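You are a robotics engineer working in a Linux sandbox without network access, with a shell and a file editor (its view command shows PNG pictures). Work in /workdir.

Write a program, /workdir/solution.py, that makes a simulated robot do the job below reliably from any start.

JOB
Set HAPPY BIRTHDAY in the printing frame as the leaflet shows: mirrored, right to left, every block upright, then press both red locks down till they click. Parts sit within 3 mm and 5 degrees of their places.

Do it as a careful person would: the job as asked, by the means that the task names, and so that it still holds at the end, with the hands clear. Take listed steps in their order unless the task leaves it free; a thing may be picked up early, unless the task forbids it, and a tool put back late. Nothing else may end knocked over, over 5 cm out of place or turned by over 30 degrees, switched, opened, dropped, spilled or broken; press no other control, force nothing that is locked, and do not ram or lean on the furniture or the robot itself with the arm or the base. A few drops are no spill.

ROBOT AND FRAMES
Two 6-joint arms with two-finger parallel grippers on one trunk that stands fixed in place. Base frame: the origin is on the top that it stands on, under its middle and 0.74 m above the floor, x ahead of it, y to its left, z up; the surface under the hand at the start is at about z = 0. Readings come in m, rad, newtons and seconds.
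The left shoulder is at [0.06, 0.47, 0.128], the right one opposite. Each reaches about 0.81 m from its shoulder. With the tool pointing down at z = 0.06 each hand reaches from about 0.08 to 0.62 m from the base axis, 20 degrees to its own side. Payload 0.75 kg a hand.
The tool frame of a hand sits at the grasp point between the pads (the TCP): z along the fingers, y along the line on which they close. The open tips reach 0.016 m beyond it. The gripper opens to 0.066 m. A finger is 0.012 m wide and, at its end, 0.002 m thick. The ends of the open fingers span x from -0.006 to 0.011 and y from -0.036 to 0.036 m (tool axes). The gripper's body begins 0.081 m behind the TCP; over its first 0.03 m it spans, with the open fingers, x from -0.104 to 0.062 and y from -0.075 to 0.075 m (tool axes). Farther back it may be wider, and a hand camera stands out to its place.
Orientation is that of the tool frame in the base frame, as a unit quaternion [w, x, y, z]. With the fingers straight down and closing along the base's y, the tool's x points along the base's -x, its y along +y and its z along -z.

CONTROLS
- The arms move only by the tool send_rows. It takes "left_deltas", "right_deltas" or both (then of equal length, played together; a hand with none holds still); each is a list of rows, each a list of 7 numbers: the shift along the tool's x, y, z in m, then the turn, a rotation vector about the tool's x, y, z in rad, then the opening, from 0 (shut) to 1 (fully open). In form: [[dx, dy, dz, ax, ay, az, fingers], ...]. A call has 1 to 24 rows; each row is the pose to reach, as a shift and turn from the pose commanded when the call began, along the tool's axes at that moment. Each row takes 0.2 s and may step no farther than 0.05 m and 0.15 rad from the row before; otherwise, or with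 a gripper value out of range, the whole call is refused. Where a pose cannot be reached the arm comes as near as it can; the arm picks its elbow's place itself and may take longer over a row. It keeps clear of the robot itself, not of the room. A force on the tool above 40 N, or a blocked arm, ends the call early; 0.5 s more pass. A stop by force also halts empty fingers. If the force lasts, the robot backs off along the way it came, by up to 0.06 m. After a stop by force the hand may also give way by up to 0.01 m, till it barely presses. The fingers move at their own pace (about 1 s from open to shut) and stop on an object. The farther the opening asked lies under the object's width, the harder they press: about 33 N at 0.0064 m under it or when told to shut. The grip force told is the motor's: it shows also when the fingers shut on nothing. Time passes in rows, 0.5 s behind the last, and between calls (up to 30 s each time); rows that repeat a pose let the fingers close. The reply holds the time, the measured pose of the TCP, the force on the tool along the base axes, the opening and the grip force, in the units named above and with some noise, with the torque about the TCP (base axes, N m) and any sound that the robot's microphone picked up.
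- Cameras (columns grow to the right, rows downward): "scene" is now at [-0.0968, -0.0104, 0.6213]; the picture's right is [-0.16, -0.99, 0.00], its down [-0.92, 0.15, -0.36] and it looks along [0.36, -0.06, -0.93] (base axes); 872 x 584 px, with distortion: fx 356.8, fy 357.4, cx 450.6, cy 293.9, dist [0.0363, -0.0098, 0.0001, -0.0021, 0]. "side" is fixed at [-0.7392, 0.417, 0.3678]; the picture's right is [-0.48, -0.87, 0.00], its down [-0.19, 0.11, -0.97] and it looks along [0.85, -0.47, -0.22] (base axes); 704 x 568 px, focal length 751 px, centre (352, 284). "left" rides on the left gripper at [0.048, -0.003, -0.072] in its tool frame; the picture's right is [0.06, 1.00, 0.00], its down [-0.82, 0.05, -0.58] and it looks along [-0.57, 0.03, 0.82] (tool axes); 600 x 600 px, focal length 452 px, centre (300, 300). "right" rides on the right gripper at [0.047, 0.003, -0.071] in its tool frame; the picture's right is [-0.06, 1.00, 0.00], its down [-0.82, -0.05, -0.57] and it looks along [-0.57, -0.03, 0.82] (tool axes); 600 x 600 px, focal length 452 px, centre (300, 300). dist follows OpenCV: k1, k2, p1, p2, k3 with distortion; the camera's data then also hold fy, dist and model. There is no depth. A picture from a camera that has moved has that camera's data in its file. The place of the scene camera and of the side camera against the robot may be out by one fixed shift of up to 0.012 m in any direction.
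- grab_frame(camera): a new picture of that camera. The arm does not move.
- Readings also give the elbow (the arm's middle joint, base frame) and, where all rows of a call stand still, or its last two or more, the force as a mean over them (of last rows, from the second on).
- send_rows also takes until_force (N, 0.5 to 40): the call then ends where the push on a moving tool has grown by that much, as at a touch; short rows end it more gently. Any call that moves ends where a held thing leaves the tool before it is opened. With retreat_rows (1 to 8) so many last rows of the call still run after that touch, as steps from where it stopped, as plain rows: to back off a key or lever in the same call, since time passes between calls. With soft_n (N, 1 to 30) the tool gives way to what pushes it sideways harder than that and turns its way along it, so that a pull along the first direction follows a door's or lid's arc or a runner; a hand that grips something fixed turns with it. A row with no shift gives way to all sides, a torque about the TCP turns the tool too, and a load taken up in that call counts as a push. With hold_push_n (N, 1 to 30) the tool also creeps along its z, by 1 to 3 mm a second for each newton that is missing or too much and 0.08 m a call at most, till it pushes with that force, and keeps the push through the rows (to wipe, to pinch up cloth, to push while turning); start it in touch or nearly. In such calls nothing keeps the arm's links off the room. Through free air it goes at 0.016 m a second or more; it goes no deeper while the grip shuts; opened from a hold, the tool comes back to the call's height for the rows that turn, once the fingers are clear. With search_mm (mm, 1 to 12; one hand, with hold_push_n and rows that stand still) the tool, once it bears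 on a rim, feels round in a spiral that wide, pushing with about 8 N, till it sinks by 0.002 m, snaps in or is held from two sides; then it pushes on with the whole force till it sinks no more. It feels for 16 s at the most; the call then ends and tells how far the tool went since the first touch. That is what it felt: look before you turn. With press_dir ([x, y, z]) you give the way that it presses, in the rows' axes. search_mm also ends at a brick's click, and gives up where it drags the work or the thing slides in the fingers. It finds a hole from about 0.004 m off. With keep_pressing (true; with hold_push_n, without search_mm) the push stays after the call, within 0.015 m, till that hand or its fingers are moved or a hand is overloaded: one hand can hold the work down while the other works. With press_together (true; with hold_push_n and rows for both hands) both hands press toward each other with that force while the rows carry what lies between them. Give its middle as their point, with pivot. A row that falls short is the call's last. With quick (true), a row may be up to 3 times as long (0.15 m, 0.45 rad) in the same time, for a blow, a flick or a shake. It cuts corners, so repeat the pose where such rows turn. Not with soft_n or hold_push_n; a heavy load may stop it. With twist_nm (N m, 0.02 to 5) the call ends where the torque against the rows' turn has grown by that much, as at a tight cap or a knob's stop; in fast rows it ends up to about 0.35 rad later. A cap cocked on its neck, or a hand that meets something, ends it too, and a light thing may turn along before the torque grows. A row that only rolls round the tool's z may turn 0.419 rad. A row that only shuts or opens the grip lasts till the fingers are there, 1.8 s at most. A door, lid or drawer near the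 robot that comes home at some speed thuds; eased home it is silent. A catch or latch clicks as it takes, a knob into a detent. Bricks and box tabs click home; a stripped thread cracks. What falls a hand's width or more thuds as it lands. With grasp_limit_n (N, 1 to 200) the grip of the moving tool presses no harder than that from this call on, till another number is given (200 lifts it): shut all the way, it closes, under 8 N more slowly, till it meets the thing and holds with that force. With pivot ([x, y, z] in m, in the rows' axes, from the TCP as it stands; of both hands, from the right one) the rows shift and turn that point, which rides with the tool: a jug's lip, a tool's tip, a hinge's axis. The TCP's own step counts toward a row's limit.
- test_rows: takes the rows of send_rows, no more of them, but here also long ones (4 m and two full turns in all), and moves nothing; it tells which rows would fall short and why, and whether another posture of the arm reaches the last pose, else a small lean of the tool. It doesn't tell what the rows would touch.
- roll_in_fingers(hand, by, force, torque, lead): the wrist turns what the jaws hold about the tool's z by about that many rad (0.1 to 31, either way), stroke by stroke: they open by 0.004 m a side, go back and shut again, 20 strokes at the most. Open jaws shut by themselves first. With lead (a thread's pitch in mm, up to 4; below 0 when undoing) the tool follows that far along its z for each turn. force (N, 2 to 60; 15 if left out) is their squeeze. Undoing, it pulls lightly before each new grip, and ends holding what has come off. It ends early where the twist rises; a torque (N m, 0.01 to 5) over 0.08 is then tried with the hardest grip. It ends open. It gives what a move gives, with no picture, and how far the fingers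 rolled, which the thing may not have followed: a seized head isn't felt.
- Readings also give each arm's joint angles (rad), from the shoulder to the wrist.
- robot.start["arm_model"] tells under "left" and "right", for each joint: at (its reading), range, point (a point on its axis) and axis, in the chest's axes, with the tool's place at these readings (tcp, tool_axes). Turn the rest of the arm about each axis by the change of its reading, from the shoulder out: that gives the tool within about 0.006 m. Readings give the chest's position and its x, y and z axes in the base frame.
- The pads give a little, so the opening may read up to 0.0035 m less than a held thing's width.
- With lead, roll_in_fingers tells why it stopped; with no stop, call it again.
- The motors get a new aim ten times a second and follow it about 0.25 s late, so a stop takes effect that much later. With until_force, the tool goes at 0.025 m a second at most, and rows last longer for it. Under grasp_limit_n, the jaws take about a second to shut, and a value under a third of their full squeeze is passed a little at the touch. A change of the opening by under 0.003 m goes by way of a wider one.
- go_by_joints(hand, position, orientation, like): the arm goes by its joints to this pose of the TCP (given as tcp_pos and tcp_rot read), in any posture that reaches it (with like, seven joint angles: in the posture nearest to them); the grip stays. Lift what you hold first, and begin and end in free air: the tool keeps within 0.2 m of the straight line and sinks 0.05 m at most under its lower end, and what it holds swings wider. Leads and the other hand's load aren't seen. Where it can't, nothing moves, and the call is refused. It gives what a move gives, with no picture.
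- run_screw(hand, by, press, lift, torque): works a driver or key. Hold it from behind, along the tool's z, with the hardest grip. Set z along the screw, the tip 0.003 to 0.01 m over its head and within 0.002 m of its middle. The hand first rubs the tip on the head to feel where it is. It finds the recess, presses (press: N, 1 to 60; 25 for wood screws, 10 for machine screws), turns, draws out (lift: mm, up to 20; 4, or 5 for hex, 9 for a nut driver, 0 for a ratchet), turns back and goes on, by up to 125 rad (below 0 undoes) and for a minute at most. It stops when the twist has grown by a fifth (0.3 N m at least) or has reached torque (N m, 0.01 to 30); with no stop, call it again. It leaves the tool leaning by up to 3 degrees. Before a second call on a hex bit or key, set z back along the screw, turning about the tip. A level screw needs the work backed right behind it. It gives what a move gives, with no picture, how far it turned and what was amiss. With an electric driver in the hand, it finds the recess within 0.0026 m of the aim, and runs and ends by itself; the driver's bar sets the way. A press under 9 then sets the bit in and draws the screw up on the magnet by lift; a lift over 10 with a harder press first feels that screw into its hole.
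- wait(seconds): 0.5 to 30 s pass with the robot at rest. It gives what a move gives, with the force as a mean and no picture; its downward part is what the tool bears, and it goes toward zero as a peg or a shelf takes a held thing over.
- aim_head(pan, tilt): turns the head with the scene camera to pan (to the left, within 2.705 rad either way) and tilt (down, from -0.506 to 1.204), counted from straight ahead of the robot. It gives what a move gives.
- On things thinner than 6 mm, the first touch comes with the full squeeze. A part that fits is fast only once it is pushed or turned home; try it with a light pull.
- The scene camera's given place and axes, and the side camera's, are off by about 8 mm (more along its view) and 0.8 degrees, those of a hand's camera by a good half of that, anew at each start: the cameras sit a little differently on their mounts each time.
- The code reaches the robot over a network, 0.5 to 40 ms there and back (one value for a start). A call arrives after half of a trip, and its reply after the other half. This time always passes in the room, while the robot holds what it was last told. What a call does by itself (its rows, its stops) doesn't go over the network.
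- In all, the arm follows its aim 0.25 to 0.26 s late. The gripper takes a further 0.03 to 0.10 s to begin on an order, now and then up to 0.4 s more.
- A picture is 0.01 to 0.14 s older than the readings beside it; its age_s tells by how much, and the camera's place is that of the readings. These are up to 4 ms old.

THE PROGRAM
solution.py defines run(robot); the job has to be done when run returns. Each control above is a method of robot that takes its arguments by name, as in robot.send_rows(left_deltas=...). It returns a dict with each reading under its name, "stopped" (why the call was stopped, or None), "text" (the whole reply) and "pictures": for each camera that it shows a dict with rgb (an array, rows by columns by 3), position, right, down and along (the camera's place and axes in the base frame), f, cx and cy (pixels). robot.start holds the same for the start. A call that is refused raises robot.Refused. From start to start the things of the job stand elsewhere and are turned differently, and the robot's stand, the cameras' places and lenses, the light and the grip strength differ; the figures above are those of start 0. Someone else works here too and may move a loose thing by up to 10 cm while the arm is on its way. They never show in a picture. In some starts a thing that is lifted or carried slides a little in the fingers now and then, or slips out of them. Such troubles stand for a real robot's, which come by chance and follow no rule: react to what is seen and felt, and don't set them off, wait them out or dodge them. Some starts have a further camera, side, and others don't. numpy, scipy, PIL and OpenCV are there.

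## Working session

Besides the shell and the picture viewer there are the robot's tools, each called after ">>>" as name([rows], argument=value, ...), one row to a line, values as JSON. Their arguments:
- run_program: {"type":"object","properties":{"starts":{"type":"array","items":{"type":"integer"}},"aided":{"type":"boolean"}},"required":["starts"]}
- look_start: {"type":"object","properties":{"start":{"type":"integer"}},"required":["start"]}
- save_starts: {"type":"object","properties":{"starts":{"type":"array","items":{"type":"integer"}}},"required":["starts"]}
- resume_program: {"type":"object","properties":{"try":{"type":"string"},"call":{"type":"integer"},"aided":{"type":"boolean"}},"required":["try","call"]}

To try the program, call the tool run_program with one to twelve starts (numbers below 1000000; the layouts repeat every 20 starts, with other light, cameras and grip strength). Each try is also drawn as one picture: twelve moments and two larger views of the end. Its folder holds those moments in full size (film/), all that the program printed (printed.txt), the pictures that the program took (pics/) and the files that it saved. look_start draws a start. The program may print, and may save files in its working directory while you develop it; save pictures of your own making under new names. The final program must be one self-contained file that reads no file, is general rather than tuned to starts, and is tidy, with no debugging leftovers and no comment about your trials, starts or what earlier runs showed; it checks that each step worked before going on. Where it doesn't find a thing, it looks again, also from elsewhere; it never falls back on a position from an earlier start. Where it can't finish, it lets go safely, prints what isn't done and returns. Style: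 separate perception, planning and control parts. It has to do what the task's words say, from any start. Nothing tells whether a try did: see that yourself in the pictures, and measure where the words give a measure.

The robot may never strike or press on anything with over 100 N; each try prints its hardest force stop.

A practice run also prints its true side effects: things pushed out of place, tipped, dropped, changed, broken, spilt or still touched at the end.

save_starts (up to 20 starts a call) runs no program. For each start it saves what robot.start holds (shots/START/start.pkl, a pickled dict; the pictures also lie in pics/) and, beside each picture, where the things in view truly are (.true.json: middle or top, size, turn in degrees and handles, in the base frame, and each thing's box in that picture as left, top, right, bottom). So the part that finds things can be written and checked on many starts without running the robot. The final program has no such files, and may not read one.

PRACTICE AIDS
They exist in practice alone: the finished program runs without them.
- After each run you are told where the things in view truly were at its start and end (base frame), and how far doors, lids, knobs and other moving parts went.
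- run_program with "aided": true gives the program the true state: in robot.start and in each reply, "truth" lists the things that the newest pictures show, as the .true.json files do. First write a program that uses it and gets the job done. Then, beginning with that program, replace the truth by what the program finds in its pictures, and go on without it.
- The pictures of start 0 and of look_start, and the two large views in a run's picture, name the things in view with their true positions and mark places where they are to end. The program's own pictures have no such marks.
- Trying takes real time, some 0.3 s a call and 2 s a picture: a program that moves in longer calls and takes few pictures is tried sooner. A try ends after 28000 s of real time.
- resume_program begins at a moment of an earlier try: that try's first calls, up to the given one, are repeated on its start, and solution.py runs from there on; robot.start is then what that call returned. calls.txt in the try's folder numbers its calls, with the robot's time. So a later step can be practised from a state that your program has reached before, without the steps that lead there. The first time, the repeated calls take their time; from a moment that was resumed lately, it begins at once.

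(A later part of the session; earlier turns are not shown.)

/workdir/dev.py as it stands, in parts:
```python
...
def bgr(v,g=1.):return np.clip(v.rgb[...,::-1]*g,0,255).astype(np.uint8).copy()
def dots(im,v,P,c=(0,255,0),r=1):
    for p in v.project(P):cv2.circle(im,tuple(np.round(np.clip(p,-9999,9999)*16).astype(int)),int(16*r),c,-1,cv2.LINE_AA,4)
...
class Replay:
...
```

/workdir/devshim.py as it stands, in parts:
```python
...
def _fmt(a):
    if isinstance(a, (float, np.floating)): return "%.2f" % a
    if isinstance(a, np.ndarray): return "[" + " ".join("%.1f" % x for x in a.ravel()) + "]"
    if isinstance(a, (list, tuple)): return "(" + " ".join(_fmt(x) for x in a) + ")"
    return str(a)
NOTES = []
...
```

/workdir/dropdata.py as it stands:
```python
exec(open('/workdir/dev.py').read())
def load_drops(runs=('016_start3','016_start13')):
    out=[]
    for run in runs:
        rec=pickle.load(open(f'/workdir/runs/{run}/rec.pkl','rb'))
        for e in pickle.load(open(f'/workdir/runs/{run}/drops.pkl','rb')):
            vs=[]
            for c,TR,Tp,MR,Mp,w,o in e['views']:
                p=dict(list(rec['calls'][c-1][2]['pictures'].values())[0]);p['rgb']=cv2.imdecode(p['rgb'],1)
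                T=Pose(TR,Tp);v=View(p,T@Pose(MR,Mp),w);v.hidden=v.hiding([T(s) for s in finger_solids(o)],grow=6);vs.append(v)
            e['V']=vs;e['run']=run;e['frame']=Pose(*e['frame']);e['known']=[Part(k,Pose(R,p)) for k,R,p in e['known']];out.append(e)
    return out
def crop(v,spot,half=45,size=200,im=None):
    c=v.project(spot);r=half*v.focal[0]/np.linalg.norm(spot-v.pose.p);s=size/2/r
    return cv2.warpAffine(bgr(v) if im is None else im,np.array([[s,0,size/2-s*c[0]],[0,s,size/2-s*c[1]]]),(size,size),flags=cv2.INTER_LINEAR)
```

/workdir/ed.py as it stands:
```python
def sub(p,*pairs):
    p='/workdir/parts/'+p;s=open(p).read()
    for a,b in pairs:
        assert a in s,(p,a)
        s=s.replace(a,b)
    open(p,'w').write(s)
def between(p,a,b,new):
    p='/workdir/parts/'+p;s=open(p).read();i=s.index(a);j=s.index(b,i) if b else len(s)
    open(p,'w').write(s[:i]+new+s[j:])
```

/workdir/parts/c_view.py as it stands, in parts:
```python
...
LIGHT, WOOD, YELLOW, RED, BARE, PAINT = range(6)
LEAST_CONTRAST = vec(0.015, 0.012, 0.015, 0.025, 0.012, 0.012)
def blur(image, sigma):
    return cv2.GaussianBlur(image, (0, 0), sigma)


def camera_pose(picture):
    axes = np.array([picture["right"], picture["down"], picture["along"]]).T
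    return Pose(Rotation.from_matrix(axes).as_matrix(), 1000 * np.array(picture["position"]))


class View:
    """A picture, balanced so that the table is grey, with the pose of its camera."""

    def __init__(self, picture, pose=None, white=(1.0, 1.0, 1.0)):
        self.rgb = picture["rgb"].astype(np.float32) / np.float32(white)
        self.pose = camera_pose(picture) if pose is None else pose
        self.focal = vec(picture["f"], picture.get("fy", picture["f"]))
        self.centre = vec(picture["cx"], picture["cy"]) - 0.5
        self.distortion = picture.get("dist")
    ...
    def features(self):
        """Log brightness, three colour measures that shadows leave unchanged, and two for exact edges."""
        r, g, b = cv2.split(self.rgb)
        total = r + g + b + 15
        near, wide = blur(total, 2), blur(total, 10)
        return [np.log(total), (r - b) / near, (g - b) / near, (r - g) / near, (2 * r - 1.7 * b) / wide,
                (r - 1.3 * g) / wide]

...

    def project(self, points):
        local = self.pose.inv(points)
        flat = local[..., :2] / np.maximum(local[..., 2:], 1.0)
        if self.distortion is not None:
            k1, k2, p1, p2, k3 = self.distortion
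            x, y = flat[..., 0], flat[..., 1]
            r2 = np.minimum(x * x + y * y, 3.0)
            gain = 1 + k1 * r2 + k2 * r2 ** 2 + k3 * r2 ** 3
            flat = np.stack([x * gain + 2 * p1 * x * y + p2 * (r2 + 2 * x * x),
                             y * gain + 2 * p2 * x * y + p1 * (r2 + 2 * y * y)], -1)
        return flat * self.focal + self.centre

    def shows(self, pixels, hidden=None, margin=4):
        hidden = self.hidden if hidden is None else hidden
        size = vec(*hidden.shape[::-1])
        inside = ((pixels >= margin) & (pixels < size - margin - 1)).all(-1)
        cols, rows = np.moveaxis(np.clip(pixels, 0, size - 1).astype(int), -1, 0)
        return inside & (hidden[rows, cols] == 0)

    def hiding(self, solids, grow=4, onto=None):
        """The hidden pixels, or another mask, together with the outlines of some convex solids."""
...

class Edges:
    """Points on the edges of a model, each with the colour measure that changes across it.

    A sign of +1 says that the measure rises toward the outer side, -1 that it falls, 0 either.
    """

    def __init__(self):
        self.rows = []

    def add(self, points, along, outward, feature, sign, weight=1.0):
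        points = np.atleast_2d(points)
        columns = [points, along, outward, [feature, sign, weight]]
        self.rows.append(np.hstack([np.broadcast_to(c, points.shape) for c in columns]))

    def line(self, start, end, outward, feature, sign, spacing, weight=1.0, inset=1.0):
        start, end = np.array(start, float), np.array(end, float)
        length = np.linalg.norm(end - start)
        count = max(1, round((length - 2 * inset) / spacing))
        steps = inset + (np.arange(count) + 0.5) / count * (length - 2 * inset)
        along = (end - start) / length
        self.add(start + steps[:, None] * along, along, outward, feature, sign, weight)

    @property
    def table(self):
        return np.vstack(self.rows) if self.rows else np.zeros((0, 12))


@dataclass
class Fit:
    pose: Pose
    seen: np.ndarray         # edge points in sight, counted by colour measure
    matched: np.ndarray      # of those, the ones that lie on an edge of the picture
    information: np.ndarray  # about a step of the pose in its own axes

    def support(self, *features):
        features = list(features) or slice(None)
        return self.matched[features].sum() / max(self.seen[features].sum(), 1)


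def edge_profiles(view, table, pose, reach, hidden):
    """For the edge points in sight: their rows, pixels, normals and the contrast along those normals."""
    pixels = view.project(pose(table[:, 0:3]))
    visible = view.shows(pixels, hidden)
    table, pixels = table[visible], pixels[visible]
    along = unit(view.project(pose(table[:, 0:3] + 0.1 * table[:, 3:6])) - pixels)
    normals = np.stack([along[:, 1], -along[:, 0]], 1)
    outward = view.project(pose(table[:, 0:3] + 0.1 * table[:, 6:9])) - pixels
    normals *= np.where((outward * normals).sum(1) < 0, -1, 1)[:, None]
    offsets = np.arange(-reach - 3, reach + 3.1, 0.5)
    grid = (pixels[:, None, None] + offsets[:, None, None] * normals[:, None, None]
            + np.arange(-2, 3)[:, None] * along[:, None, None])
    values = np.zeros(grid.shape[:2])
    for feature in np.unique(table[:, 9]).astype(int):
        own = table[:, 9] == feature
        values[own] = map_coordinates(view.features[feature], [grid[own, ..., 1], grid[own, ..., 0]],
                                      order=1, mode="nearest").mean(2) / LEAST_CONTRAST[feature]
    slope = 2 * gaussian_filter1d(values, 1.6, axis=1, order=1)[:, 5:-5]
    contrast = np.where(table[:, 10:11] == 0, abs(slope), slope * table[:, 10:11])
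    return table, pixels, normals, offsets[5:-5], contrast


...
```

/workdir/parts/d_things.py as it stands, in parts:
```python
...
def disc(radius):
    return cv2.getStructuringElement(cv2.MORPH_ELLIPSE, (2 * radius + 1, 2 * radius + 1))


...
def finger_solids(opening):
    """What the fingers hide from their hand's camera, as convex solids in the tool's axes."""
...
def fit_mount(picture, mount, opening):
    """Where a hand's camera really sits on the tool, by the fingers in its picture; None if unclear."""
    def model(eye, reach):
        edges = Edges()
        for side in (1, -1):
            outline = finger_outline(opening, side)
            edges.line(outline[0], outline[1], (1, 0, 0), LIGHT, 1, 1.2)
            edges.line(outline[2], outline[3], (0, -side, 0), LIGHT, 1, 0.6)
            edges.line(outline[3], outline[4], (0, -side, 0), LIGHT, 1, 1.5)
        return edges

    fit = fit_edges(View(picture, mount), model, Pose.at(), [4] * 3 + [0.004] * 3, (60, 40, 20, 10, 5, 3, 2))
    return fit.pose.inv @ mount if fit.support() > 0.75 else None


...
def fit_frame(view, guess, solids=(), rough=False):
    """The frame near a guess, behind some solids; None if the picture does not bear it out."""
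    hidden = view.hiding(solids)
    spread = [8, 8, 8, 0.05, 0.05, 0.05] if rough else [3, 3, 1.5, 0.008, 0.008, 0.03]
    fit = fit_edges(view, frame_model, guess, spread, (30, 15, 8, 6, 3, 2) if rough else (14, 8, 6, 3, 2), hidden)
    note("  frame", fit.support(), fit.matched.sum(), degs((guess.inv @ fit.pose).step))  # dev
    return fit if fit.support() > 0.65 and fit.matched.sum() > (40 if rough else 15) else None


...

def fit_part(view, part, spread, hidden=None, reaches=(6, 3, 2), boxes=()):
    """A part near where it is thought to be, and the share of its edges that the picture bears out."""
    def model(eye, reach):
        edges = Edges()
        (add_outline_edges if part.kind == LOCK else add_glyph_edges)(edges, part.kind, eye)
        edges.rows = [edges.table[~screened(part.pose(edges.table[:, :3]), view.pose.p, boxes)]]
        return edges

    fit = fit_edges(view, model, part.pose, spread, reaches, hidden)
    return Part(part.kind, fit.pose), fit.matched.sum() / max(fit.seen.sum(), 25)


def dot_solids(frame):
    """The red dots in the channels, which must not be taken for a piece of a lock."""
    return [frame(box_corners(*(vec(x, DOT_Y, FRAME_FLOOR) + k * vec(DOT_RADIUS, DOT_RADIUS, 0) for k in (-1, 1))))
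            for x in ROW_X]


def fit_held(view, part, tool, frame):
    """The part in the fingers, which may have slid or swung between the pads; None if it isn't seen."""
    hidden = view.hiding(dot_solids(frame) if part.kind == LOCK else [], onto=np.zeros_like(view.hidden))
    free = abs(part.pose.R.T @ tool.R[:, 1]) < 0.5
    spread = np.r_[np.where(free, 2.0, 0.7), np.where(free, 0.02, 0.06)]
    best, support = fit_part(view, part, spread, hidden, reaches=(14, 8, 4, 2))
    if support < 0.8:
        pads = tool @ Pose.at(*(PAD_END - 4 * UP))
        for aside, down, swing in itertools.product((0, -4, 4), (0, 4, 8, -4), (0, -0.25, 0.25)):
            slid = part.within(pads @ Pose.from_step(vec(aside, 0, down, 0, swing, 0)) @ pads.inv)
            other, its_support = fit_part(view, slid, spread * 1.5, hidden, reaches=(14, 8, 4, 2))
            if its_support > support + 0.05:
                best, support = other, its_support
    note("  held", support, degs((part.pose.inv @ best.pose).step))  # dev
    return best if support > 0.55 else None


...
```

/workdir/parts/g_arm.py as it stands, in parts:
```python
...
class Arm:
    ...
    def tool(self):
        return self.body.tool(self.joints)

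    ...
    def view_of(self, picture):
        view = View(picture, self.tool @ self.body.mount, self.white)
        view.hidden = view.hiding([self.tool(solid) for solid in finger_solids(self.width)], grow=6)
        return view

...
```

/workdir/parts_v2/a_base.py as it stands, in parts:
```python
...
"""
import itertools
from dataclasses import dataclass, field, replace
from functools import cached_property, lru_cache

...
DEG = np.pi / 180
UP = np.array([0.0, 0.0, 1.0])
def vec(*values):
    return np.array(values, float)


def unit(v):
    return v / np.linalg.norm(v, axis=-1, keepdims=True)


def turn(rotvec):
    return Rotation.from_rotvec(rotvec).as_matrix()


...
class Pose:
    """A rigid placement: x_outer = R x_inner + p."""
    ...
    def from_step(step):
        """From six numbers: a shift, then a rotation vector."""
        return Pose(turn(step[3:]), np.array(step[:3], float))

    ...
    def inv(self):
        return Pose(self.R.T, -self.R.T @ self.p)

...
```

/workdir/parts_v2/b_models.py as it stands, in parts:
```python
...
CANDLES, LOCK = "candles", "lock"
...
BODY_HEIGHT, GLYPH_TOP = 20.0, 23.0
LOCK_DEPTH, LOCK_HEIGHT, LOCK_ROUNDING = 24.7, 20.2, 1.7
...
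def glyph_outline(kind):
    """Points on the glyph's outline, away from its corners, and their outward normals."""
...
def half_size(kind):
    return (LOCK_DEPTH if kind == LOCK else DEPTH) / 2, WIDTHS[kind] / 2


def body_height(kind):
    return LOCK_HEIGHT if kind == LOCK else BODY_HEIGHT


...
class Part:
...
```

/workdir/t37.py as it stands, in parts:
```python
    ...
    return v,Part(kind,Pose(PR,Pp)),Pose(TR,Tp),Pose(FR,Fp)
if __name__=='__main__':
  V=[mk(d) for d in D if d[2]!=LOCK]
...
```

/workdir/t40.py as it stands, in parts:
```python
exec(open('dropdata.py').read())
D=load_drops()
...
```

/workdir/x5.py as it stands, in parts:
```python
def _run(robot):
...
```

```bash
cd /workdir; cp -r parts parts_v3; cat x2.py; cat > t42.py <<'E'
exec(open('dropdata.py').read())
D=load_drops()
DIRECTIONS=12
def box_model(kind,eye,spacing=1.0):
    edges=Edges()
    rounding = LOCK_ROUNDING if kind == LOCK else 0.0
    half = vec(*half_size(kind), body_height(kind) / 2) - rounding
    middle, axes = body_height(kind) / 2 * UP, np.eye(3)
    for (i, j, k), a, b in itertools.product(((0, 1, 2), (1, 2, 0), (2, 0, 1)), (1, -1), (1, -1)):
        centre = middle + a * half[i] * axes[i] + b * half[j] * axes[j]
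        ray = eye - centre
        faces=int(a * ray[i] > 0) + int(b * ray[j] > 0)
        if faces==1 or faces==2 and kind!=LOCK:
            outward = unit(np.cross(ray, axes[k]))
            outward *= np.sign(outward @ (centre - middle))
            centre += rounding * outward
            edges.line(centre - half[k] * axes[k], centre + half[k] * axes[k], outward, *((PAINT, -1) if kind==LOCK else (LIGHT,0)), spacing)
    return edges
def edge_maps(view,feature,slack,solids):
    gy,gx=np.gradient(blur(view.features[feature],1)/LEAST_CONTRAST[feature])
    hidden=view.hiding(solids,grow=2)
    maps=[]
    for a in np.arange(DIRECTIONS)*np.pi/DIRECTIONS:
        across,along=abs(gy*np.cos(a)-gx*np.sin(a)),abs(gx*np.cos(a)+gy*np.sin(a))
        r=np.clip((across-1.5*along-0.4)/SAT,0,1)*(hidden==0)
        maps.append(blur(cv2.dilate(r.astype(np.float32),disc(slack)),slack/2))
    return np.array(maps)
SAT=1.5
if __name__=='__main__':
    rows=[]
    for i in (0,2,3,6,13,15,24,4):
        e=D[i];v=e['V'][2];m=edge_maps(v,LIGHT if e['kind']!=LOCK else PAINT,2,[])
        hsv=np.stack([m.argmax(0)*15,np.full(m.shape[1:],255),m.max(0)*255],-1).astype(np.uint8)
        sp=e['spot']*(1,1,0)+(0,0,18)
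        rows.append(np.vstack([crop(v,sp,40,220),crop(v,sp,40,220,cv2.cvtColor(hsv,cv2.COLOR_HSV2BGR))]))
    cv2.imwrite('v/em.png',np.hstack(rows))
E
python3 t42.py
```

```text
_run0 = run
def run(robot): _run0(Resumed(robot, "005_start0", 415))
class Done(Exception): pass
def _run(robot):
    job = Job(robot)
    place = job.place
    def place2(arm, slot, held):
        place(arm, slot, held)
        if slot is job.slots[-1]: raise Done
    job.place = place2
    try: job.work()
    except Done: pass
    arm = job.arms[0]; slot = job.slots[-1]
    arm.set_opening(0, grasp_limit_n=200)
    def at(z): return job.frames[arm] @ hand_down(slot.place.p[0], slot.place.p[1], z, arm.heading) @ Pose.at(*-PAD_END)
    def log(tag):
        print(tag, (job.frames[arm].inv @ arm.tool @ Pose.at(*PAD_END)).p, arm.reading["left_force"], arm.reading.get("left_mean force"), arm.reading["stopped"], [k for k in arm.reading if "sound" in k or "hear" in k], arm.reading.get("sound"))
    arm.move(at(45)); arm.settle(at(45), (1, 1, 2)); log("hover"); arm.snap()
    arm.move(at(33), pace=CREEP); log("33"); arm.snap()
    print(arm.reading["text"])
    for k in range(14):
        try: arm.send([arm.commanded.shifted(-2.5 * UP)] * 3)
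        except Setback as e: print(e); log("stop"); break
        log(k)
        if "click" in arm.reading["text"]: print(arm.reading["text"]); print(arm.reading.keys()); break
    arm.snap()
    arm.move(at(50), touching=True); arm.set_opening(34); arm.snap()
    arm.move(rest_pose(1))
```

View /workdir/v/em.png

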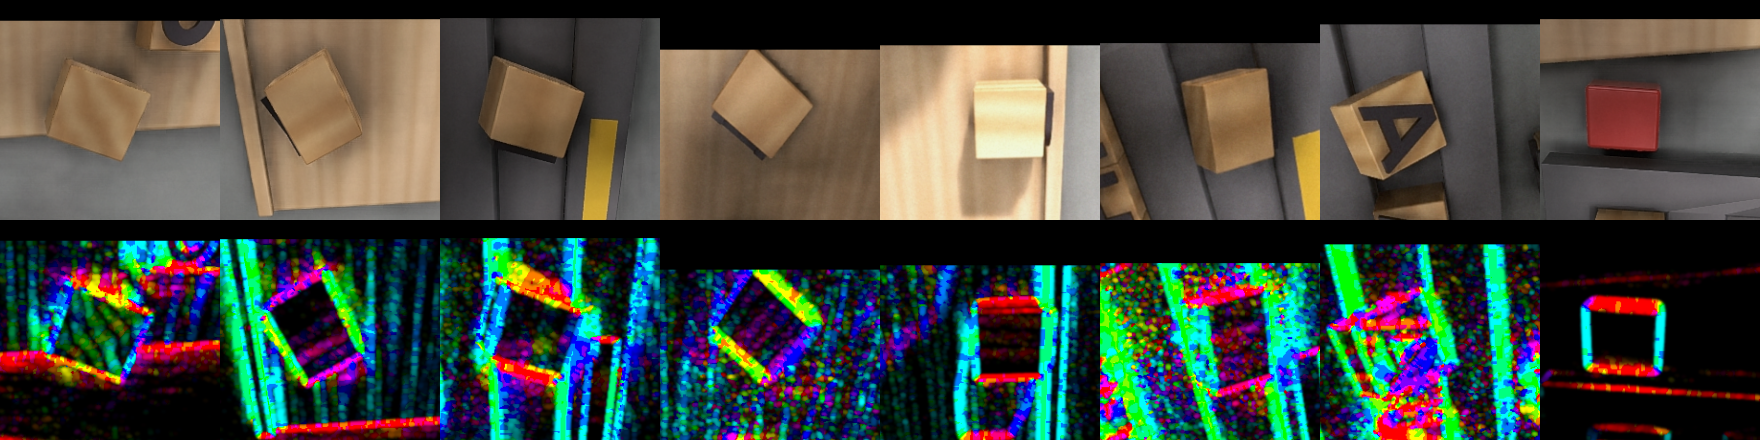

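```bash
cd /workdir; cat > fl.py <<'E'
exec(open('dropdata.py').read())
DIRECTIONS=12
BOX_EDGES=[(a*np.eye(3)[i],b*np.eye(3)[j],np.eye(3)[k]) for (i,j,k),a,b in itertools.product(((0,1,2),(1,2,0),(2,0,1)),(1,-1),(1,-1))]
BOX_EDGES=np.array(BOX_EDGES).transpose(1,0,2)
def body_edges(kind,eye,count=6):
    """points (n,3), along, outward, outline flag"""
    rounding = LOCK_ROUNDING if kind == LOCK else 0.0
    half = vec(*half_size(kind), body_height(kind) / 2) - rounding
    one,other,along=BOX_EDGES
    centres=(one+other)*half
    rays=eye-body_height(kind)/2*UP-centres
    faces=((one*rays).sum(1)>0)*1+((other*rays).sum(1)>0)
    outward=unit(np.cross(rays,along));outward*=np.sign((outward*centres).sum(1))[:,None]
    keep=faces==1 if kind==LOCK else faces>0
    steps=np.linspace(-.8,.8,count)[:,None,None]
    points=(centres+rounding*outward+body_height(kind)/2*UP+steps*along*half)[:,keep]
    return points.reshape(-1,3),np.tile(along[keep],(count,1)),np.tile(outward[keep],(count,1))
SAT=1.2;FLOOR=.3
def edge_maps(view,feature,slack,solids):
    fine,wide=(np.array(np.gradient(blur(view.features[feature],s)/LEAST_CONTRAST[feature])) for s in (1.2,3.5))
    free=view.hiding(solids,grow=2)==0
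    maps=[]
    for a in np.arange(DIRECTIONS)*np.pi/DIRECTIONS:
        across,along=vec(np.cos(a),-np.sin(a)),vec(np.sin(a),np.cos(a))
        r=abs(np.tensordot(across,fine,1))-abs(np.tensordot(along,fine,1))-0.8*abs(np.tensordot(across,wide,1))
        r=np.clip((r-FLOOR)/SAT,0,1)*free
        maps.append(blur(cv2.dilate(r.astype(np.float32),disc(slack)),slack/2))
    return np.array(maps)
def box_orientations(step):
    q=Rotation.random(200000,random_state=0).as_quat()
    q=q[abs(q[:,3])>=abs(q).max(1)]
    chosen=[];d=np.zeros(len(q))
    while d.min()<np.cos(step/2):
        k=d.argmin();chosen.append(q[k]);d=np.maximum(d,abs(q@q[k]))
    return Rotation.from_quat(chosen).as_matrix()
def flat_orientations(step=10):
    return [turn(y*DEG*UP)@np.roll(np.eye(3),k,0) for k in range(3) for y in range(0,180,step)]
def lattice(step):
    out=[]
    for k in range(3):
        for x,y in itertools.product(np.arange(-3,4)*step*DEG,repeat=2):
            if np.hypot(x,y)<=47*DEG:
                out+= [turn(vec(x,y,0))@turn(yaw*DEG*UP)@np.roll(np.eye(3),k,0) for yaw in range(0,180,step)]
    return out
def match_box(views,maps,kind,centres,orientations):
    middle=centres.mean(0);half=body_height(kind)/2*UP
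    cells=[np.round(v.project(centres)).astype(int) for v in views]
    out=[]
    for R in orientations:
        pose=Pose(R,middle-R@half);score=0
        for v,m,c in zip(views,maps,cells):
            p,a,_=body_edges(kind,pose.inv(v.pose.p),4)
            px=v.project(pose(p));d=v.project(pose(p+a))-px
            b=np.round(np.arctan2(d[:,1],d[:,0])/np.pi*DIRECTIONS).astype(int)%DIRECTIONS
            off=np.round(px-v.project(middle)).astype(int)
            h,w=m.shape[1:]
            score=score+m.take((b*h*w+off@(1,w))[:,None]+c@(1,w),mode='clip').mean(0)/len(views)
        k=score.argmax();out.append((score[k],Part(kind,Pose(R,centres[k]-R@half))))
    return sorted(out,key=lambda x:-x[0])
def draw(v,part,im,c=(0,255,0)):
    dots(im,v,part.pose(body_edges(part.kind,part.pose.inv(v.pose.p),10)[0]),c,.7)
    if part.kind!=LOCK: dots(im,v,part.pose(glyph_outline(part.kind)[0][::2]+GLYPH_TOP*UP),(0,0,255),.5)
E
cat > t43.py <<'E'
exec(open('fl.py').read())
D=load_drops()
O=lattice(15);print(len(O))
rows=[];res={}
for i in (0,1,2,3,4,6,7,8,10,13,15,16,18,20,24,25):
    e=D[i];t=time.time();kind=e['kind'] if i!=25 else 'I';V=e['V'][1:]
    sp=e['spot']*(1,1,0)+(0,0,18)
    if i==16: sp+=(20,0,0)
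    maps=[edge_maps(v,PAINT if kind==LOCK else LIGHT,3,[p.corners for p in e['known']]) for v in V]
    r=np.arange(-16,17,2.)
    C=np.array(list(itertools.product(r+sp[0],r+sp[1],np.arange(8,36,3.))))
    m=match_box(V,maps,kind,C,O);res[i]=[(s,p.pose.R,p.pose.p) for s,p in m[:40]]
    print(i,kind,round(time.time()-t,1),[round(float(s),2) for s,_ in m[:5]],m[0][1].middle,sp)
    ims=[]
    for v in V:
        im=bgr(v);draw(v,m[0][1],im);ims.append(crop(v,sp,32,200,im))
    rows.append(np.hstack(ims))
pickle.dump(res,open('m.pkl','wb'))
while len(rows)%3:rows.append(rows[0]*0)
n=len(rows)//3
cv2.imwrite('v/m.png',np.hstack([np.vstack(rows[k*n:k*n+n]) for k in range(3)]))
E
python3 t43.py
```

```text
1044
0 R 2.3 [0.77, 0.77, 0.74, 0.74, 0.67] [  94.  -152.    24.5] [  88. -150.   18.]
1 P 1.6 [0.88, 0.87, 0.74, 0.74, 0.73] [  93.3  -297.25   17.  ] [  86. -298.   18.]
2 Y 1.7 [0.85, 0.83, 0.77, 0.74, 0.74] [ 260.  -181.    21.5] [ 254. -179.   18.]
3 P 1.6 [0.83, 0.82, 0.8, 0.77, 0.76] [131.38 -47.55  23.1 ] [125. -47.  18.]
4 lock 1.3 [0.76, 0.71, 0.71, 0.71, 0.69] [ 176.63 -121.88    8.  ] [ 166.63 -125.88   18.  ]
6 I 1.6 [0.86, 0.81, 0.8, 0.8, 0.8] [116.75 231.3   11.  ] [118. 230.  18.]
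7 B 1.6 [0.79, 0.79, 0.75, 0.75, 0.75] [ 86.  279.5  17. ] [ 88. 276.  18.]
8 T 1.6 [0.88, 0.88, 0.81, 0.81, 0.8] [152.   72.   30.5] [158.  72.  18.]
10 A 1.6 [0.79, 0.77, 0.76, 0.74, 0.74] [172.75   3.    24.3 ] [178.   5.  18.]
13 P 1.5 [0.83, 0.78, 0.73, 0.73, 0.69] [  30.5 -298.    20. ] [  38. -300.   18.]
15 P 1.6 [0.83, 0.81, 0.78, 0.78, 0.78] [157.3  -60.    20.75] [160. -62.  18.]
16 lock 1.3 [0.8, 0.79, 0.6, 0.59, 0.57] [ 237.05 -104.45   11.  ] [ 233.05 -110.45   18.  ]
18 I 1.5 [0.82, 0.82, 0.79, 0.77, 0.76] [101.75 251.25  10.66] [111. 254.  18.]
20 T 1.5 [0.91, 0.91, 0.85, 0.85, 0.85] [124.25  52.    24.3 ] [137.  56.  18.]
24 A 1.7 [0.83, 0.79, 0.78, 0.77, 0.77] [179.23  14.28  16.86] [194.  19.  18.]
25 I 1.6 [0.83, 0.82, 0.81, 0.74, 0.74] [140.82 163.79  17.  ] [152.07 178.49  18.  ]
```

View /workdir/v/m.png

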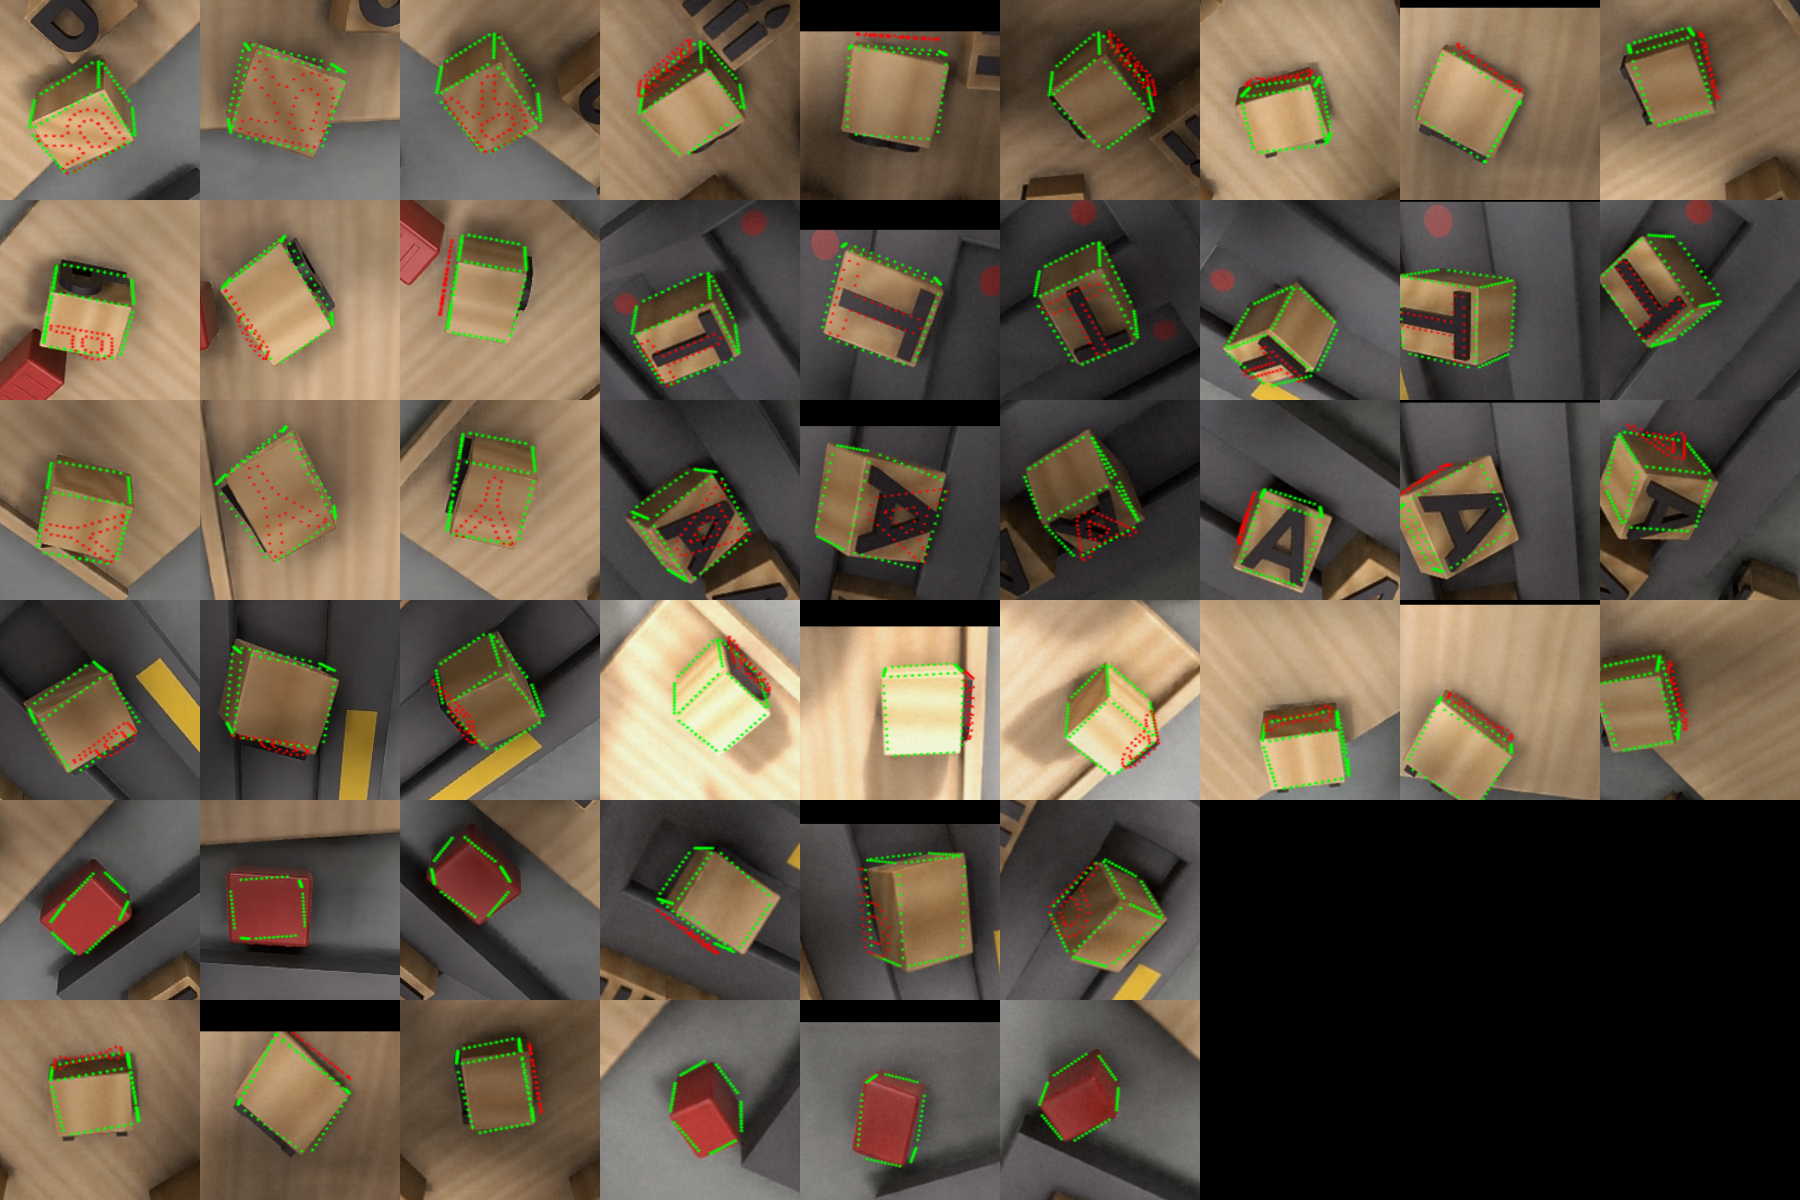

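```bash
cd /workdir; cat > e1.py <<'E'
from ed import *
sub('a_base.py',("import itertools\n","import copy\nimport itertools\n"),("from functools import cached_property, lru_cache","from functools import lru_cache"))
between('c_view.py','class View:','    def project(','''def measures_of(rgb):
    """Log brightness, three colour measures that shadows leave unchanged, and two for exact edges."""
    r, g, b = cv2.split(rgb)
    total = r + g + b + 15
    near, wide = blur(total, 2), blur(total, 10)
    return [np.log(total), (r - b) / near, (g - b) / near, (r - g) / near, (2 * r - 1.7 * b) / wide,
            (r - 1.3 * g) / wide]


class View:
    """A picture, balanced so that the table is grey, with the pose of its camera."""

    def __init__(self, picture, pose=None, white=(1.0, 1.0, 1.0)):
        self.rgb = picture["rgb"].astype(np.float32) / np.float32(white)
        self.features = measures_of(self.rgb)
        self.warmth = blur(self.rgb[..., 0] - self.rgb[..., 2], 0.6)
        self.pose = camera_pose(picture) if pose is None else pose
        self.focal = vec(picture["f"], picture.get("fy", picture["f"]))
        self.centre = vec(picture["cx"], picture["cy"]) - 0.5
        self.distortion = picture.get("dist")
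        self.hidden = np.zeros(self.rgb.shape[:2], np.uint8)

''')
between('c_view.py','    def shows(','class Edges:','''    def shows(self, pixels, margin=4):
        size = vec(*self.hidden.shape[::-1])
        inside = ((pixels >= margin) & (pixels < size - margin - 1)).all(-1)
        cols, rows = np.moveaxis(np.clip(pixels, 0, size - 1).astype(int), -1, 0)
        return inside & (self.hidden[rows, cols] == 0)

    def covered_by(self, solids, grow=0):
        """The pixels that some convex solids cover."""
        covered = np.zeros_like(self.hidden)
        for corners in solids:
            hull = cv2.convexHull(np.clip(self.project(corners), -5000, 5000).astype(np.int32))
            cv2.fillConvexPoly(covered, hull, 1)
            cv2.polylines(covered, [hull], True, 1, 2 * grow + 1)
        return covered

    def behind(self, solids, grow=4, only=False):
        """The same view, in which some convex solids hide what they cover: they too, or they only."""
        view = copy.copy(self)
        view.hidden = self.covered_by(solids, grow) | (0 if only else self.hidden)
        return view

    def sample(self, image, points):
        """Values of an image at a 2-D array of world points, and which of them are in sight."""
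        pixels = np.clip(self.project(points), -5000, 5000).astype(np.float32)
        values = cv2.remap(image, pixels, None, cv2.INTER_LINEAR, borderMode=cv2.BORDER_REPLICATE)
        return values, self.shows(pixels, margin=0)


''')
between('c_view.py','def edge_profiles(',None,'''def edge_profiles(view, table, pose, reach):
    """For the edge points in sight: their rows, pixels, normals and the contrast along those normals."""
    pixels = view.project(pose(table[:, 0:3]))
    visible = view.shows(pixels)
    table, pixels = table[visible], pixels[visible]
    along = unit(view.project(pose(table[:, 0:3] + 0.1 * table[:, 3:6])) - pixels)
    normals = np.stack([along[:, 1], -along[:, 0]], 1)
    outward = view.project(pose(table[:, 0:3] + 0.1 * table[:, 6:9])) - pixels
    normals *= np.where((outward * normals).sum(1) < 0, -1, 1)[:, None]
    offsets = np.arange(-reach - 3, reach + 3.1, 0.5)
    grid = (pixels[:, None, None] + offsets[:, None, None] * normals[:, None, None]
            + np.arange(-2, 3)[:, None] * along[:, None, None])
    values = np.zeros(grid.shape[:2])
    for feature in np.unique(table[:, 9]).astype(int):
        own = table[:, 9] == feature
        values[own] = map_coordinates(view.features[feature], [grid[own, ..., 1], grid[own, ..., 0]],
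                                      order=1, mode="nearest").mean(2) / LEAST_CONTRAST[feature]
    slope = 2 * gaussian_filter1d(values, 1.6, axis=1, order=1)[:, 5:-5]
    contrast = np.where(table[:, 10:11] == 0, abs(slope), slope * table[:, 10:11])
    return table, pixels, normals, offsets[5:-5], contrast


class EdgeMatch:
    """The edge points of a model, each paired with the best edge of a picture within some reach."""

    def __init__(self, view, table, pose, reach):
        table, pixels, normals, offsets, contrast = edge_profiles(view, table, pose, reach)
        before, here, after = contrast[:, :-2], contrast[:, 1:-1], contrast[:, 2:]
        peaks = np.where((here >= before) & (here > after) & (here > 1), here, 0)
        best = np.argmax(peaks * np.exp(-0.5 * (offsets[1:-1] / reach) ** 2), 1)
        a, b, c, peak = (x[np.arange(len(table)), best] for x in (before, here, after, peaks))
        found = offsets[1:-1][best] + 0.25 * (a - c) / np.minimum(a - 2 * b + c, -1e-9)
        self.view, self.seen, paired = view, len(table), peak > 0
        self.points, self.normals, self.weights = table[paired, :3], normals[paired], table[paired, 11]
        self.targets = ((pixels * normals).sum(1) + found)[paired]

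    def misses(self, pose):
        return (self.view.project(pose(self.points)) * self.normals).sum(1) - self.targets

    def hits(self, pose):
        distances = np.linalg.norm(pose(self.points) - self.view.pose.p, axis=1)
        return (abs(self.misses(pose)) < np.clip(0.45 * self.view.focal[0] / distances, 1.2, 2.0)).sum()


def fit_edges(views, model, guess, spread, reaches):
    """Move a model until its edges lie on those of some pictures.

    model(eye, reach) gives the edges that a camera at eye (in the model's axes) can rely on. spread
    says how far the pose may lie from the guess: a shift and a turn in the model's own axes.
    """
    def misses(trial):
        return np.concatenate([match.misses(trial) for match in matches])

    pose, prior = guess, np.diag(np.asarray(spread, float) ** -2)
    nudges = [Pose.from_step(step) for step in 1e-4 * np.eye(6)]
    for reach in reaches:
        matches = [EdgeMatch(view, model(pose.inv(view.pose.p), reach).table, pose, reach) for view in views]
        weights = np.concatenate([match.weights for match in matches])
        for scale in np.maximum(reach * vec(0.8, 0.4, 0.25, 0.15, 0.12), 0.5):
            miss = misses(pose)
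            jacobian = np.stack([(misses(pose @ nudge) - miss) * 1e4 for nudge in nudges], 1)
            weighted = jacobian.T * weights / (1 + (miss / scale) ** 2) ** 2 / max(1.0, scale) ** 2
            information = weighted @ jacobian
            pull = weighted @ miss + prior @ (guess.inv @ pose).step
            pose = pose @ Pose.from_step(-np.linalg.solve(information + prior, pull))
    return Fit(pose, sum(match.seen for match in matches), sum(match.hits(pose) for match in matches), information)
''')
between('c_view.py','@dataclass\nclass Fit','def edge_profiles','''@dataclass
class Fit:
    pose: Pose
    seen: int                # edge points in sight
    matched: int             # of those, the ones that lie on an edge of the picture
    information: np.ndarray  # about a step of the pose in its own axes

    @property
    def support(self):
        return self.matched / max(self.seen, 25)


''')
sub('d_things.py',
("fit_edges(View(picture, mount), model,","fit_edges([View(picture, mount)], model,"),("fit.support() > 0.75","fit.support > 0.75"),
("""    hidden = view.hiding(solids)
    spread = [8""","    spread = [8"),
("""    fit = fit_edges(view, frame_model, guess, spread, (30, 15, 8, 6, 3, 2) if rough else (14, 8, 6, 3, 2), hidden)
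""","""    reaches = (30, 15, 8, 6, 3, 2) if rough else (14, 8, 6, 3, 2)
    fit = fit_edges([view.behind(solids)], frame_model, guess, spread, reaches)
"""),
("fit.support(), fit.matched.sum()","fit.support, fit.matched"),
("fit.support() > 0.65 and fit.matched.sum() > (40 if rough else 15)","fit.support > 0.65 and fit.matched > (40 if rough else 20)"),
("def fit_part(view, part, spread, hidden=None, reaches=(6, 3, 2), boxes=()):","def fit_part(view, part, spread, reaches, boxes=()):"),
("""    fit = fit_edges(view, model, part.pose, spread, reaches, hidden)
    return Part(part.kind, fit.pose), fit.matched.sum() / max(fit.seen.sum(), 25)""","""    fit = fit_edges([view], model, part.pose, spread, reaches)
    return Part(part.kind, fit.pose), fit.support"""),
("    hidden = view.hiding(dot_solids(frame) if part.kind == LOCK else [], onto=np.zeros_like(view.hidden))\n","    view = view.behind(dot_solids(frame) if part.kind == LOCK else [], only=True)\n"),
("spread, hidden, reaches=(14","spread, reaches=(14"),("spread * 1.5, hidden, reaches","spread * 1.5, reaches"))
sub('g_arm.py',("""        view = View(picture, self.tool @ self.body.mount, self.white)
        view.hidden = view.hiding([self.tool(solid) for solid in finger_solids(self.width)], grow=6)
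        return view""","""        fingers = [self.tool(solid) for solid in finger_solids(self.width)]
        return View(picture, self.tool @ self.body.mount, self.white).behind(fingers, grow=6)"""))
E
python3 e1.py; sed -i 's/v=View(p,T@Pose(MR,Mp),w);v.hidden=v.hiding(\[T(s) for s in finger_solids(o)\],grow=6)/v=View(p,T@Pose(MR,Mp),w).behind([T(s) for s in finger_solids(o)],grow=6)/' dropdata.py
sed -i 's/view.hiding(solids,grow=2)==0/view.behind(solids,grow=2).hidden==0/' fl.py
cat > rp.py <<'E'
exec(open('dev.py').read())
R=Replay(sys.argv[1],int(sys.argv[2]) if len(sys.argv)>2 else 10**9);t=time.time()
_n=note
def note(*a):
    NOTES.append("%d: "%R.k+" ".join(_fmt(x) for x in a))
R.count=0
try:_run(R)
except End:print('end at',R.k)
old=open(f'runs/{sys.argv[1]}/notes.txt').read().splitlines()
import difflib,re
f=lambda L:[re.sub(r'settled \d+','settled',x) for x in L]
d=[l for l in difflib.unified_diff(f(old[:len(NOTES)]),f(NOTES),n=0,lineterm='') if l[0] in '+-']
print(len(NOTES),'notes',len(d),'differ',round(time.time()-t),'s');print('\n'.join(x[:200] for x in d[:int(os.environ.get('N',12))]))
E
python3 rp.py 017_start20; python3 st.py 017
```

```text
Both rows are set and locked.
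410 notes 0 differ 21 s

runs/017_start20 349:   held 0.84 [0.1 0.7 0.6 -3.4 -0.4 -0.4]
runs/017_start21 342:   entered [0.8 0.7 15.1]
runs/017_start22 333:   entered [-0.5 1.2 14.3]
runs/017_start23 306: SET A in the far row [-0.1 0.6 1.8 0.3 0.1 0.2]
runs/017_start23 349:   held 0.96 [0.1 -0.4 -0.6 -3.5 -0.2 -0.0]
runs/017_start25 217: SET R in the near row [-0.4 1.9 -0.7 0.1 -0.1 0.1]
runs/017_start25 254: SET H in the near row [-0.3 2.0 -0.7 0.1 0.0 0.2]
runs/017_start25 322: STOPPED stopped in row 6 (right hand): the held thing left the tool; the commanded pose is now the measured one 0.00 [122.4 -293.6 70.4]
runs/017_start25 322: SETBACK lock in the far row the lock has slipped out of the fingers
runs/017_start25 355: SETBACK lock in the far row something holds the right arm back
runs/017_start25 366: SET A in the far row [0.1 2.3 -2.3 -0.3 0.1 -0.5]
runs/017_start25 366: SET T in the near row [-0.1 1.8 -0.2 -0.1 -0.1 0.2]
runs/017_start25 366: SET H in the near row [-0.2 1.9 -0.4 -0.1 0.0 0.7]
runs/017_start25 368: SET A in the far row [0.2 1.1 -2.2 0.2 0.0 -0.1]
runs/017_start25 368: SET Y in the far row None
runs/017_start25 368: SET D in the near row [-0.3 2.3 -1.8 -0.2 0.1 0.3]
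runs/017_start25 370: SET Y in the far row [0.0 1.2 -1.8 0.1 0.0 0.0]
runs/017_start25 370: SET candles in the far row [0.6 1.8 -2.3 0.0 -0.1 0.2]
runs/017_start25 370: SET D in the near row [-0.2 1.1 -1.8 0.2 -0.2 0.0]
runs/017_start25 378: SETBACK lock in the far row something holds the right arm back
runs/017_start25 383: SET A in the far row [0.1 2.1 -2.1 -0.3 0.1 -0.8]
runs/017_start25 383: SET P in the far row [-0.3 1.8 -0.9 0.1 -0.2 -0.5]
runs/017_start25 383: SET T in the near row [-0.1 1.9 -0.4 -0.0 -0.0 0.1]
runs/017_start25 383: SET H in the near row [-0.3 2.1 -0.6 -0.0 0.1 0.5]
runs/017_start25 385: SET candles in the far row [0.6 2.1 -2.4 -0.1 -0.1 0.1]
runs/017_start25 385: SET A in the near row [-0.8 1.5 -2.1 -0.1 -0.1 -0.8]
runs/017_start25 394: SETBACK lock in the far row something holds the right arm back
runs/017_start25 399: SET A in the far row [0.1 2.4 -2.4 -0.2 0.1 -0.5]
runs/017_start25 399: SET P in the far row [-0.2 1.9 -1.1 0.1 -0.2 -0.5]
runs/017_start25 399: SET T in the near row [-0.1 2.0 -0.4 -0.0 -0.1 0.2]
runs/017_start25 399: SET H in the near row [-0.2 2.2 -0.6 -0.0 0.0 0.6]
runs/017_start25 401: SET A in the far row [0.1 1.2 -2.1 0.2 0.1 0.0]
runs/017_start25 401: SET Y in the far row None
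runs/017_start25 401: SET D in the near row [-0.3 2.2 -1.7 -0.1 0.0 0.4]
runs/017_start25 401: SET A in the near row [-0.7 1.8 -1.5 -0.1 0.0 -1.7]
runs/017_start25 403: SET Y in the far row [0.1 1.2 -1.9 0.1 0.0 -0.0]
runs/017_start25 403: SET candles in the far row [0.6 1.9 -2.5 0.1 -0.1 0.1]
runs/017_start25 426: SETBACK lock in the far row the right hand doesn't come to its place
runs/017_start25 431: SET A in the far row [0.1 2.0 -1.9 -0.2 0.1 -0.8]
runs/017_start25 431: SET P in the far row [-0.2 2.0 -1.1 0.1 -0.2 -0.5]
runs/017_start25 431: SET R in the near row [-0.8 1.8 -1.3 0.0 -0.0 0.2]
runs/017_start25 431: SET T in the near row [-0.1 2.0 -0.4 0.0 0.0 0.1]
runs/017_start25 431: SET H in the near row [-0.2 2.2 -0.6 -0.0 0.0 0.7]
runs/017_start25 433: SET candles in the far row [0.6 2.0 -2.4 -0.1 -0.1 0.3]
runs/017_start25 433: SET A in the near row [-0.8 1.6 -2.3 -0.1 -0.1 -0.4]
runs/017_start25 467: SETBACK lock in the far row something holds the right arm back
runs/017_start25 478: SET A in the far row [0.1 2.4 -2.4 -0.3 0.1 -0.5]
runs/017_start25 478: SET P in the far row [-0.2 2.1 -1.3 0.0 -0.2 -0.4]
runs/017_start25 478: SET R in the near row [-0.8 1.8 -1.4 0.0 -0.1 0.4]
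runs/017_start25 478: SET T in the near row [-0.1 2.0 -0.4 -0.0 -0.0 0.1]
runs/017_start25 480: SET A in the far row [0.1 1.2 -2.2 0.1 0.0 -0.0]
runs/017_start25 480: SET Y in the far row None
runs/017_start25 480: SET D in the near row [-0.3 2.3 -1.8 -0.1 0.0 0.3]
runs/017_start25 480: SET A in the near row [-0.6 1.9 -1.4 -0.2 -0.0 -1.1]
runs/017_start25 482: SET Y in the far row [0.1 1.2 -1.9 0.1 0.0 -0.1]
runs/017_start25 482: SET candles in the far row [0.6 1.9 -2.5 0.1 -0.1 -0.1]
runs/017_start25 482: SET Y in the near row [-0.1 1.6 -1.8 0.0 -0.0 0.5]
runs/017_start25 495: SETBACK lock in the far row something holds the right arm back
runs/017_start25 500: SET A in the far row [0.1 2.1 -2.0 -0.3 0.1 -0.5]
runs/017_start25 500: SET P in the far row [-0.2 2.1 -1.3 0.1 -0.2 -0.4]
runs/017_start25 500: SET T in the near row [-0.1 2.0 -0.5 -0.1 -0.0 0.1]
runs/017_start25 500: SET H in the near row [-0.3 2.0 -0.4 -0.0 0.1 0.7]
runs/017_start25 502: SET candles in the far row [0.6 1.9 -2.3 -0.1 -0.1 0.0]
runs/017_start25 502: SET A in the near row [-0.8 1.6 -2.1 -0.1 -0.1 -0.7]
runs/017_start25 511: SETBACK lock in the far row something holds the right arm back
runs/017_start25 516: SET A in the far row [0.1 2.4 -2.5 -0.2 0.1 -0.6]
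runs/017_start25 516: SET P in the far row [-0.2 2.0 -1.2 0.1 -0.2 -0.4]
runs/017_start25 516: SET R in the near row [-0.8 1.8 -1.6 0.0 -0.1 0.1]
runs/017_start25 516: SET T in the near row [-0.1 2.0 -0.4 -0.0 -0.0 0.0]
runs/017_start25 516: SET H in the near row [-0.3 2.2 -0.6 0.0 0.1 0.4]
runs/017_start25 518: SET A in the far row [0.1 1.2 -2.3 0.2 0.1 0.0]
runs/017_start25 518: SET Y in the far row None
runs/017_start25 518: SET D in the near row [-0.2 2.3 -1.8 -0.1 0.0 0.1]
runs/017_start25 518: SET A in the near row [-0.6 1.9 -1.5 -0.2 -0.0 -1.3]
runs/017_start25 520: SET Y in the far row [0.1 1.2 -1.9 0.1 0.0 -0.0]
runs/017_start25 520: SET candles in the far row [0.7 1.9 -2.5 0.1 -0.1 -0.2]
runs/017_start25 549: SETBACK lock in the far row something holds the right arm back
runs/017_start25 560: SET A in the far row [0.1 2.1 -2.0 -0.3 0.1 -0.6]
runs/017_start25 560: SET P in the far row [-0.2 2.0 -1.2 0.1 -0.2 -0.6]
runs/017_start25 560: SET T in the near row [-0.2 2.0 -0.5 -0.1 -0.0 0.1]
runs/017_start25 560: SET H in the near row [-0.2 2.2 -0.7 -0.0 0.0 0.5]
runs/017_start25 562: SET candles in the far row [0.6 2.0 -2.3 -0.1 -0.1 0.1]
runs/017_start25 562: SET D in the near row [-0.2 1.5 -1.9 0.2 -0.2 0.1]
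runs/017_start25 562: SET A in the near row [-0.8 1.6 -2.1 -0.1 -0.1 -0.9]
runs/017_start25 564: SETBACK lock in the far row the lock is no longer where it was
runs/017_start25 569: SET A in the far row [0.1 2.4 -2.4 -0.2 0.1 -0.7]
runs/017_start25 569: SET P in the far row [-0.2 2.0 -1.1 0.1 -0.2 -0.6]
runs/017_start25 569: SET T in the near row [-0.1 2.0 -0.5 -0.0 -0.1 0.1]
runs/017_start25 571: SET A in the far row [0.1 1.1 -1.9 0.2 0.0 0.0]
runs/017_start25 571: SET Y in the far row None
runs/017_start25 571: SET D in the near row [-0.3 2.3 -1.8 -0.1 0.1 0.1]
runs/017_start25 571: SET A in the near row [-0.7 1.9 -1.5 -0.1 -0.0 -1.5]
runs/017_start25 573: SET Y in the far row [0.1 1.1 -1.9 0.1 0.0 -0.0]
runs/017_start25 573: SET candles in the far row [0.7 1.8 -2.5 0.1 -0.1 -0.1]
runs/017_start25 577: SETBACK lock in the far row the lock is no longer where it was
runs/017_start25 582: SET A in the far row [0.0 2.0 -1.9 -0.2 0.1 -0.9]
runs/017_start25 582: SET P in the far row [-0.2 2.0 -1.2 0.1 -0.2 -0.6]
runs/017_start25 582: SET T in the near row [-0.1 2.0 -0.4 -0.0 -0.0 0.1]
runs/017_start25 582: SET H in the near row [-0.2 2.0 -0.4 -0.0 0.0 0.5]
runs/017_start25 584: SET candles in the far row [0.6 2.0 -2.3 -0.1 -0.1 0.0]
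runs/017_start25 584: SET A in the near row [-0.8 1.7 -2.2 -0.1 -0.1 -0.6]
runs/017_start25 588: SETBACK lock in the far row the lock is no longer where it was
runs/017_start26 339:   held 0.90 [-0.6 4.5 1.0 18.4 1.6 0.9]
runs/017_start26 339: SETBACK lock in the far row a pose is out of the right arm's reach
runs/017_start26 361:   held 1.00 [-0.0 2.3 1.5 1.9 -0.1 -0.2]
runs/017_start27 45: SETBACK candles in the far row the candles is no longer where it was
runs/017_start27 262:   held 1.00 [0.1 1.3 2.9 0.7 -0.2 0.1]
runs/017_start27 270: SET H in the near row [-0.1 2.1 -0.4 0.2 -0.0 -0.6]
runs/017_start27 330: SET D in the near row [-0.5 -0.4 -1.8 0.0 -0.3 0.1]
runs/017_start27 392: SET D in the near row [-0.6 -0.4 -1.8 -0.1 -0.2 0.4]
runs/017_start29 296:   held 0.95 [0.0 -0.3 -2.6 1.2 0.0 0.1]
runs/017_start29 354:   entered [0.6 1.1 13.9]
runs/017_start30 265: SETBACK H in the near row the H is no longer where it was
runs/017_start30 270: SET T in the near row [0.1 1.8 -0.6 -0.1 -0.1 0.0]
runs/017_start30 272: SET candles in the far row [0.5 2.0 -1.1 0.1 0.1 -0.2]
held 410 [ 0.98  0.01 -0.01  0.4   0.08 -0.02 -0.01] [0.03 0.07 0.5  0.63 1.13 0.17 0.15] [ 0.84 -0.6  -1.9  -2.6  -3.5  -0.5  -0.7 ] [ 1.   0.3  4.5  2.9 18.4  1.6  0.9]
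set [-0.09  0.5  -0.34  0.02 -0.04  0.05] [0.29 0.74 0.89 0.21 0.12 0.28]
frame [[  0.72   0.77   0.82   0.97]
 [ 30.    39.    53.   132.  ]] confirm [0.   0.73 0.88 1.  ]
settle [677  82  40  17   9   5   6   1  12] entered [-0.02  3.76 11.44] [0.29 1.69 0.85] [-0.7 -0.7  8.5]
```

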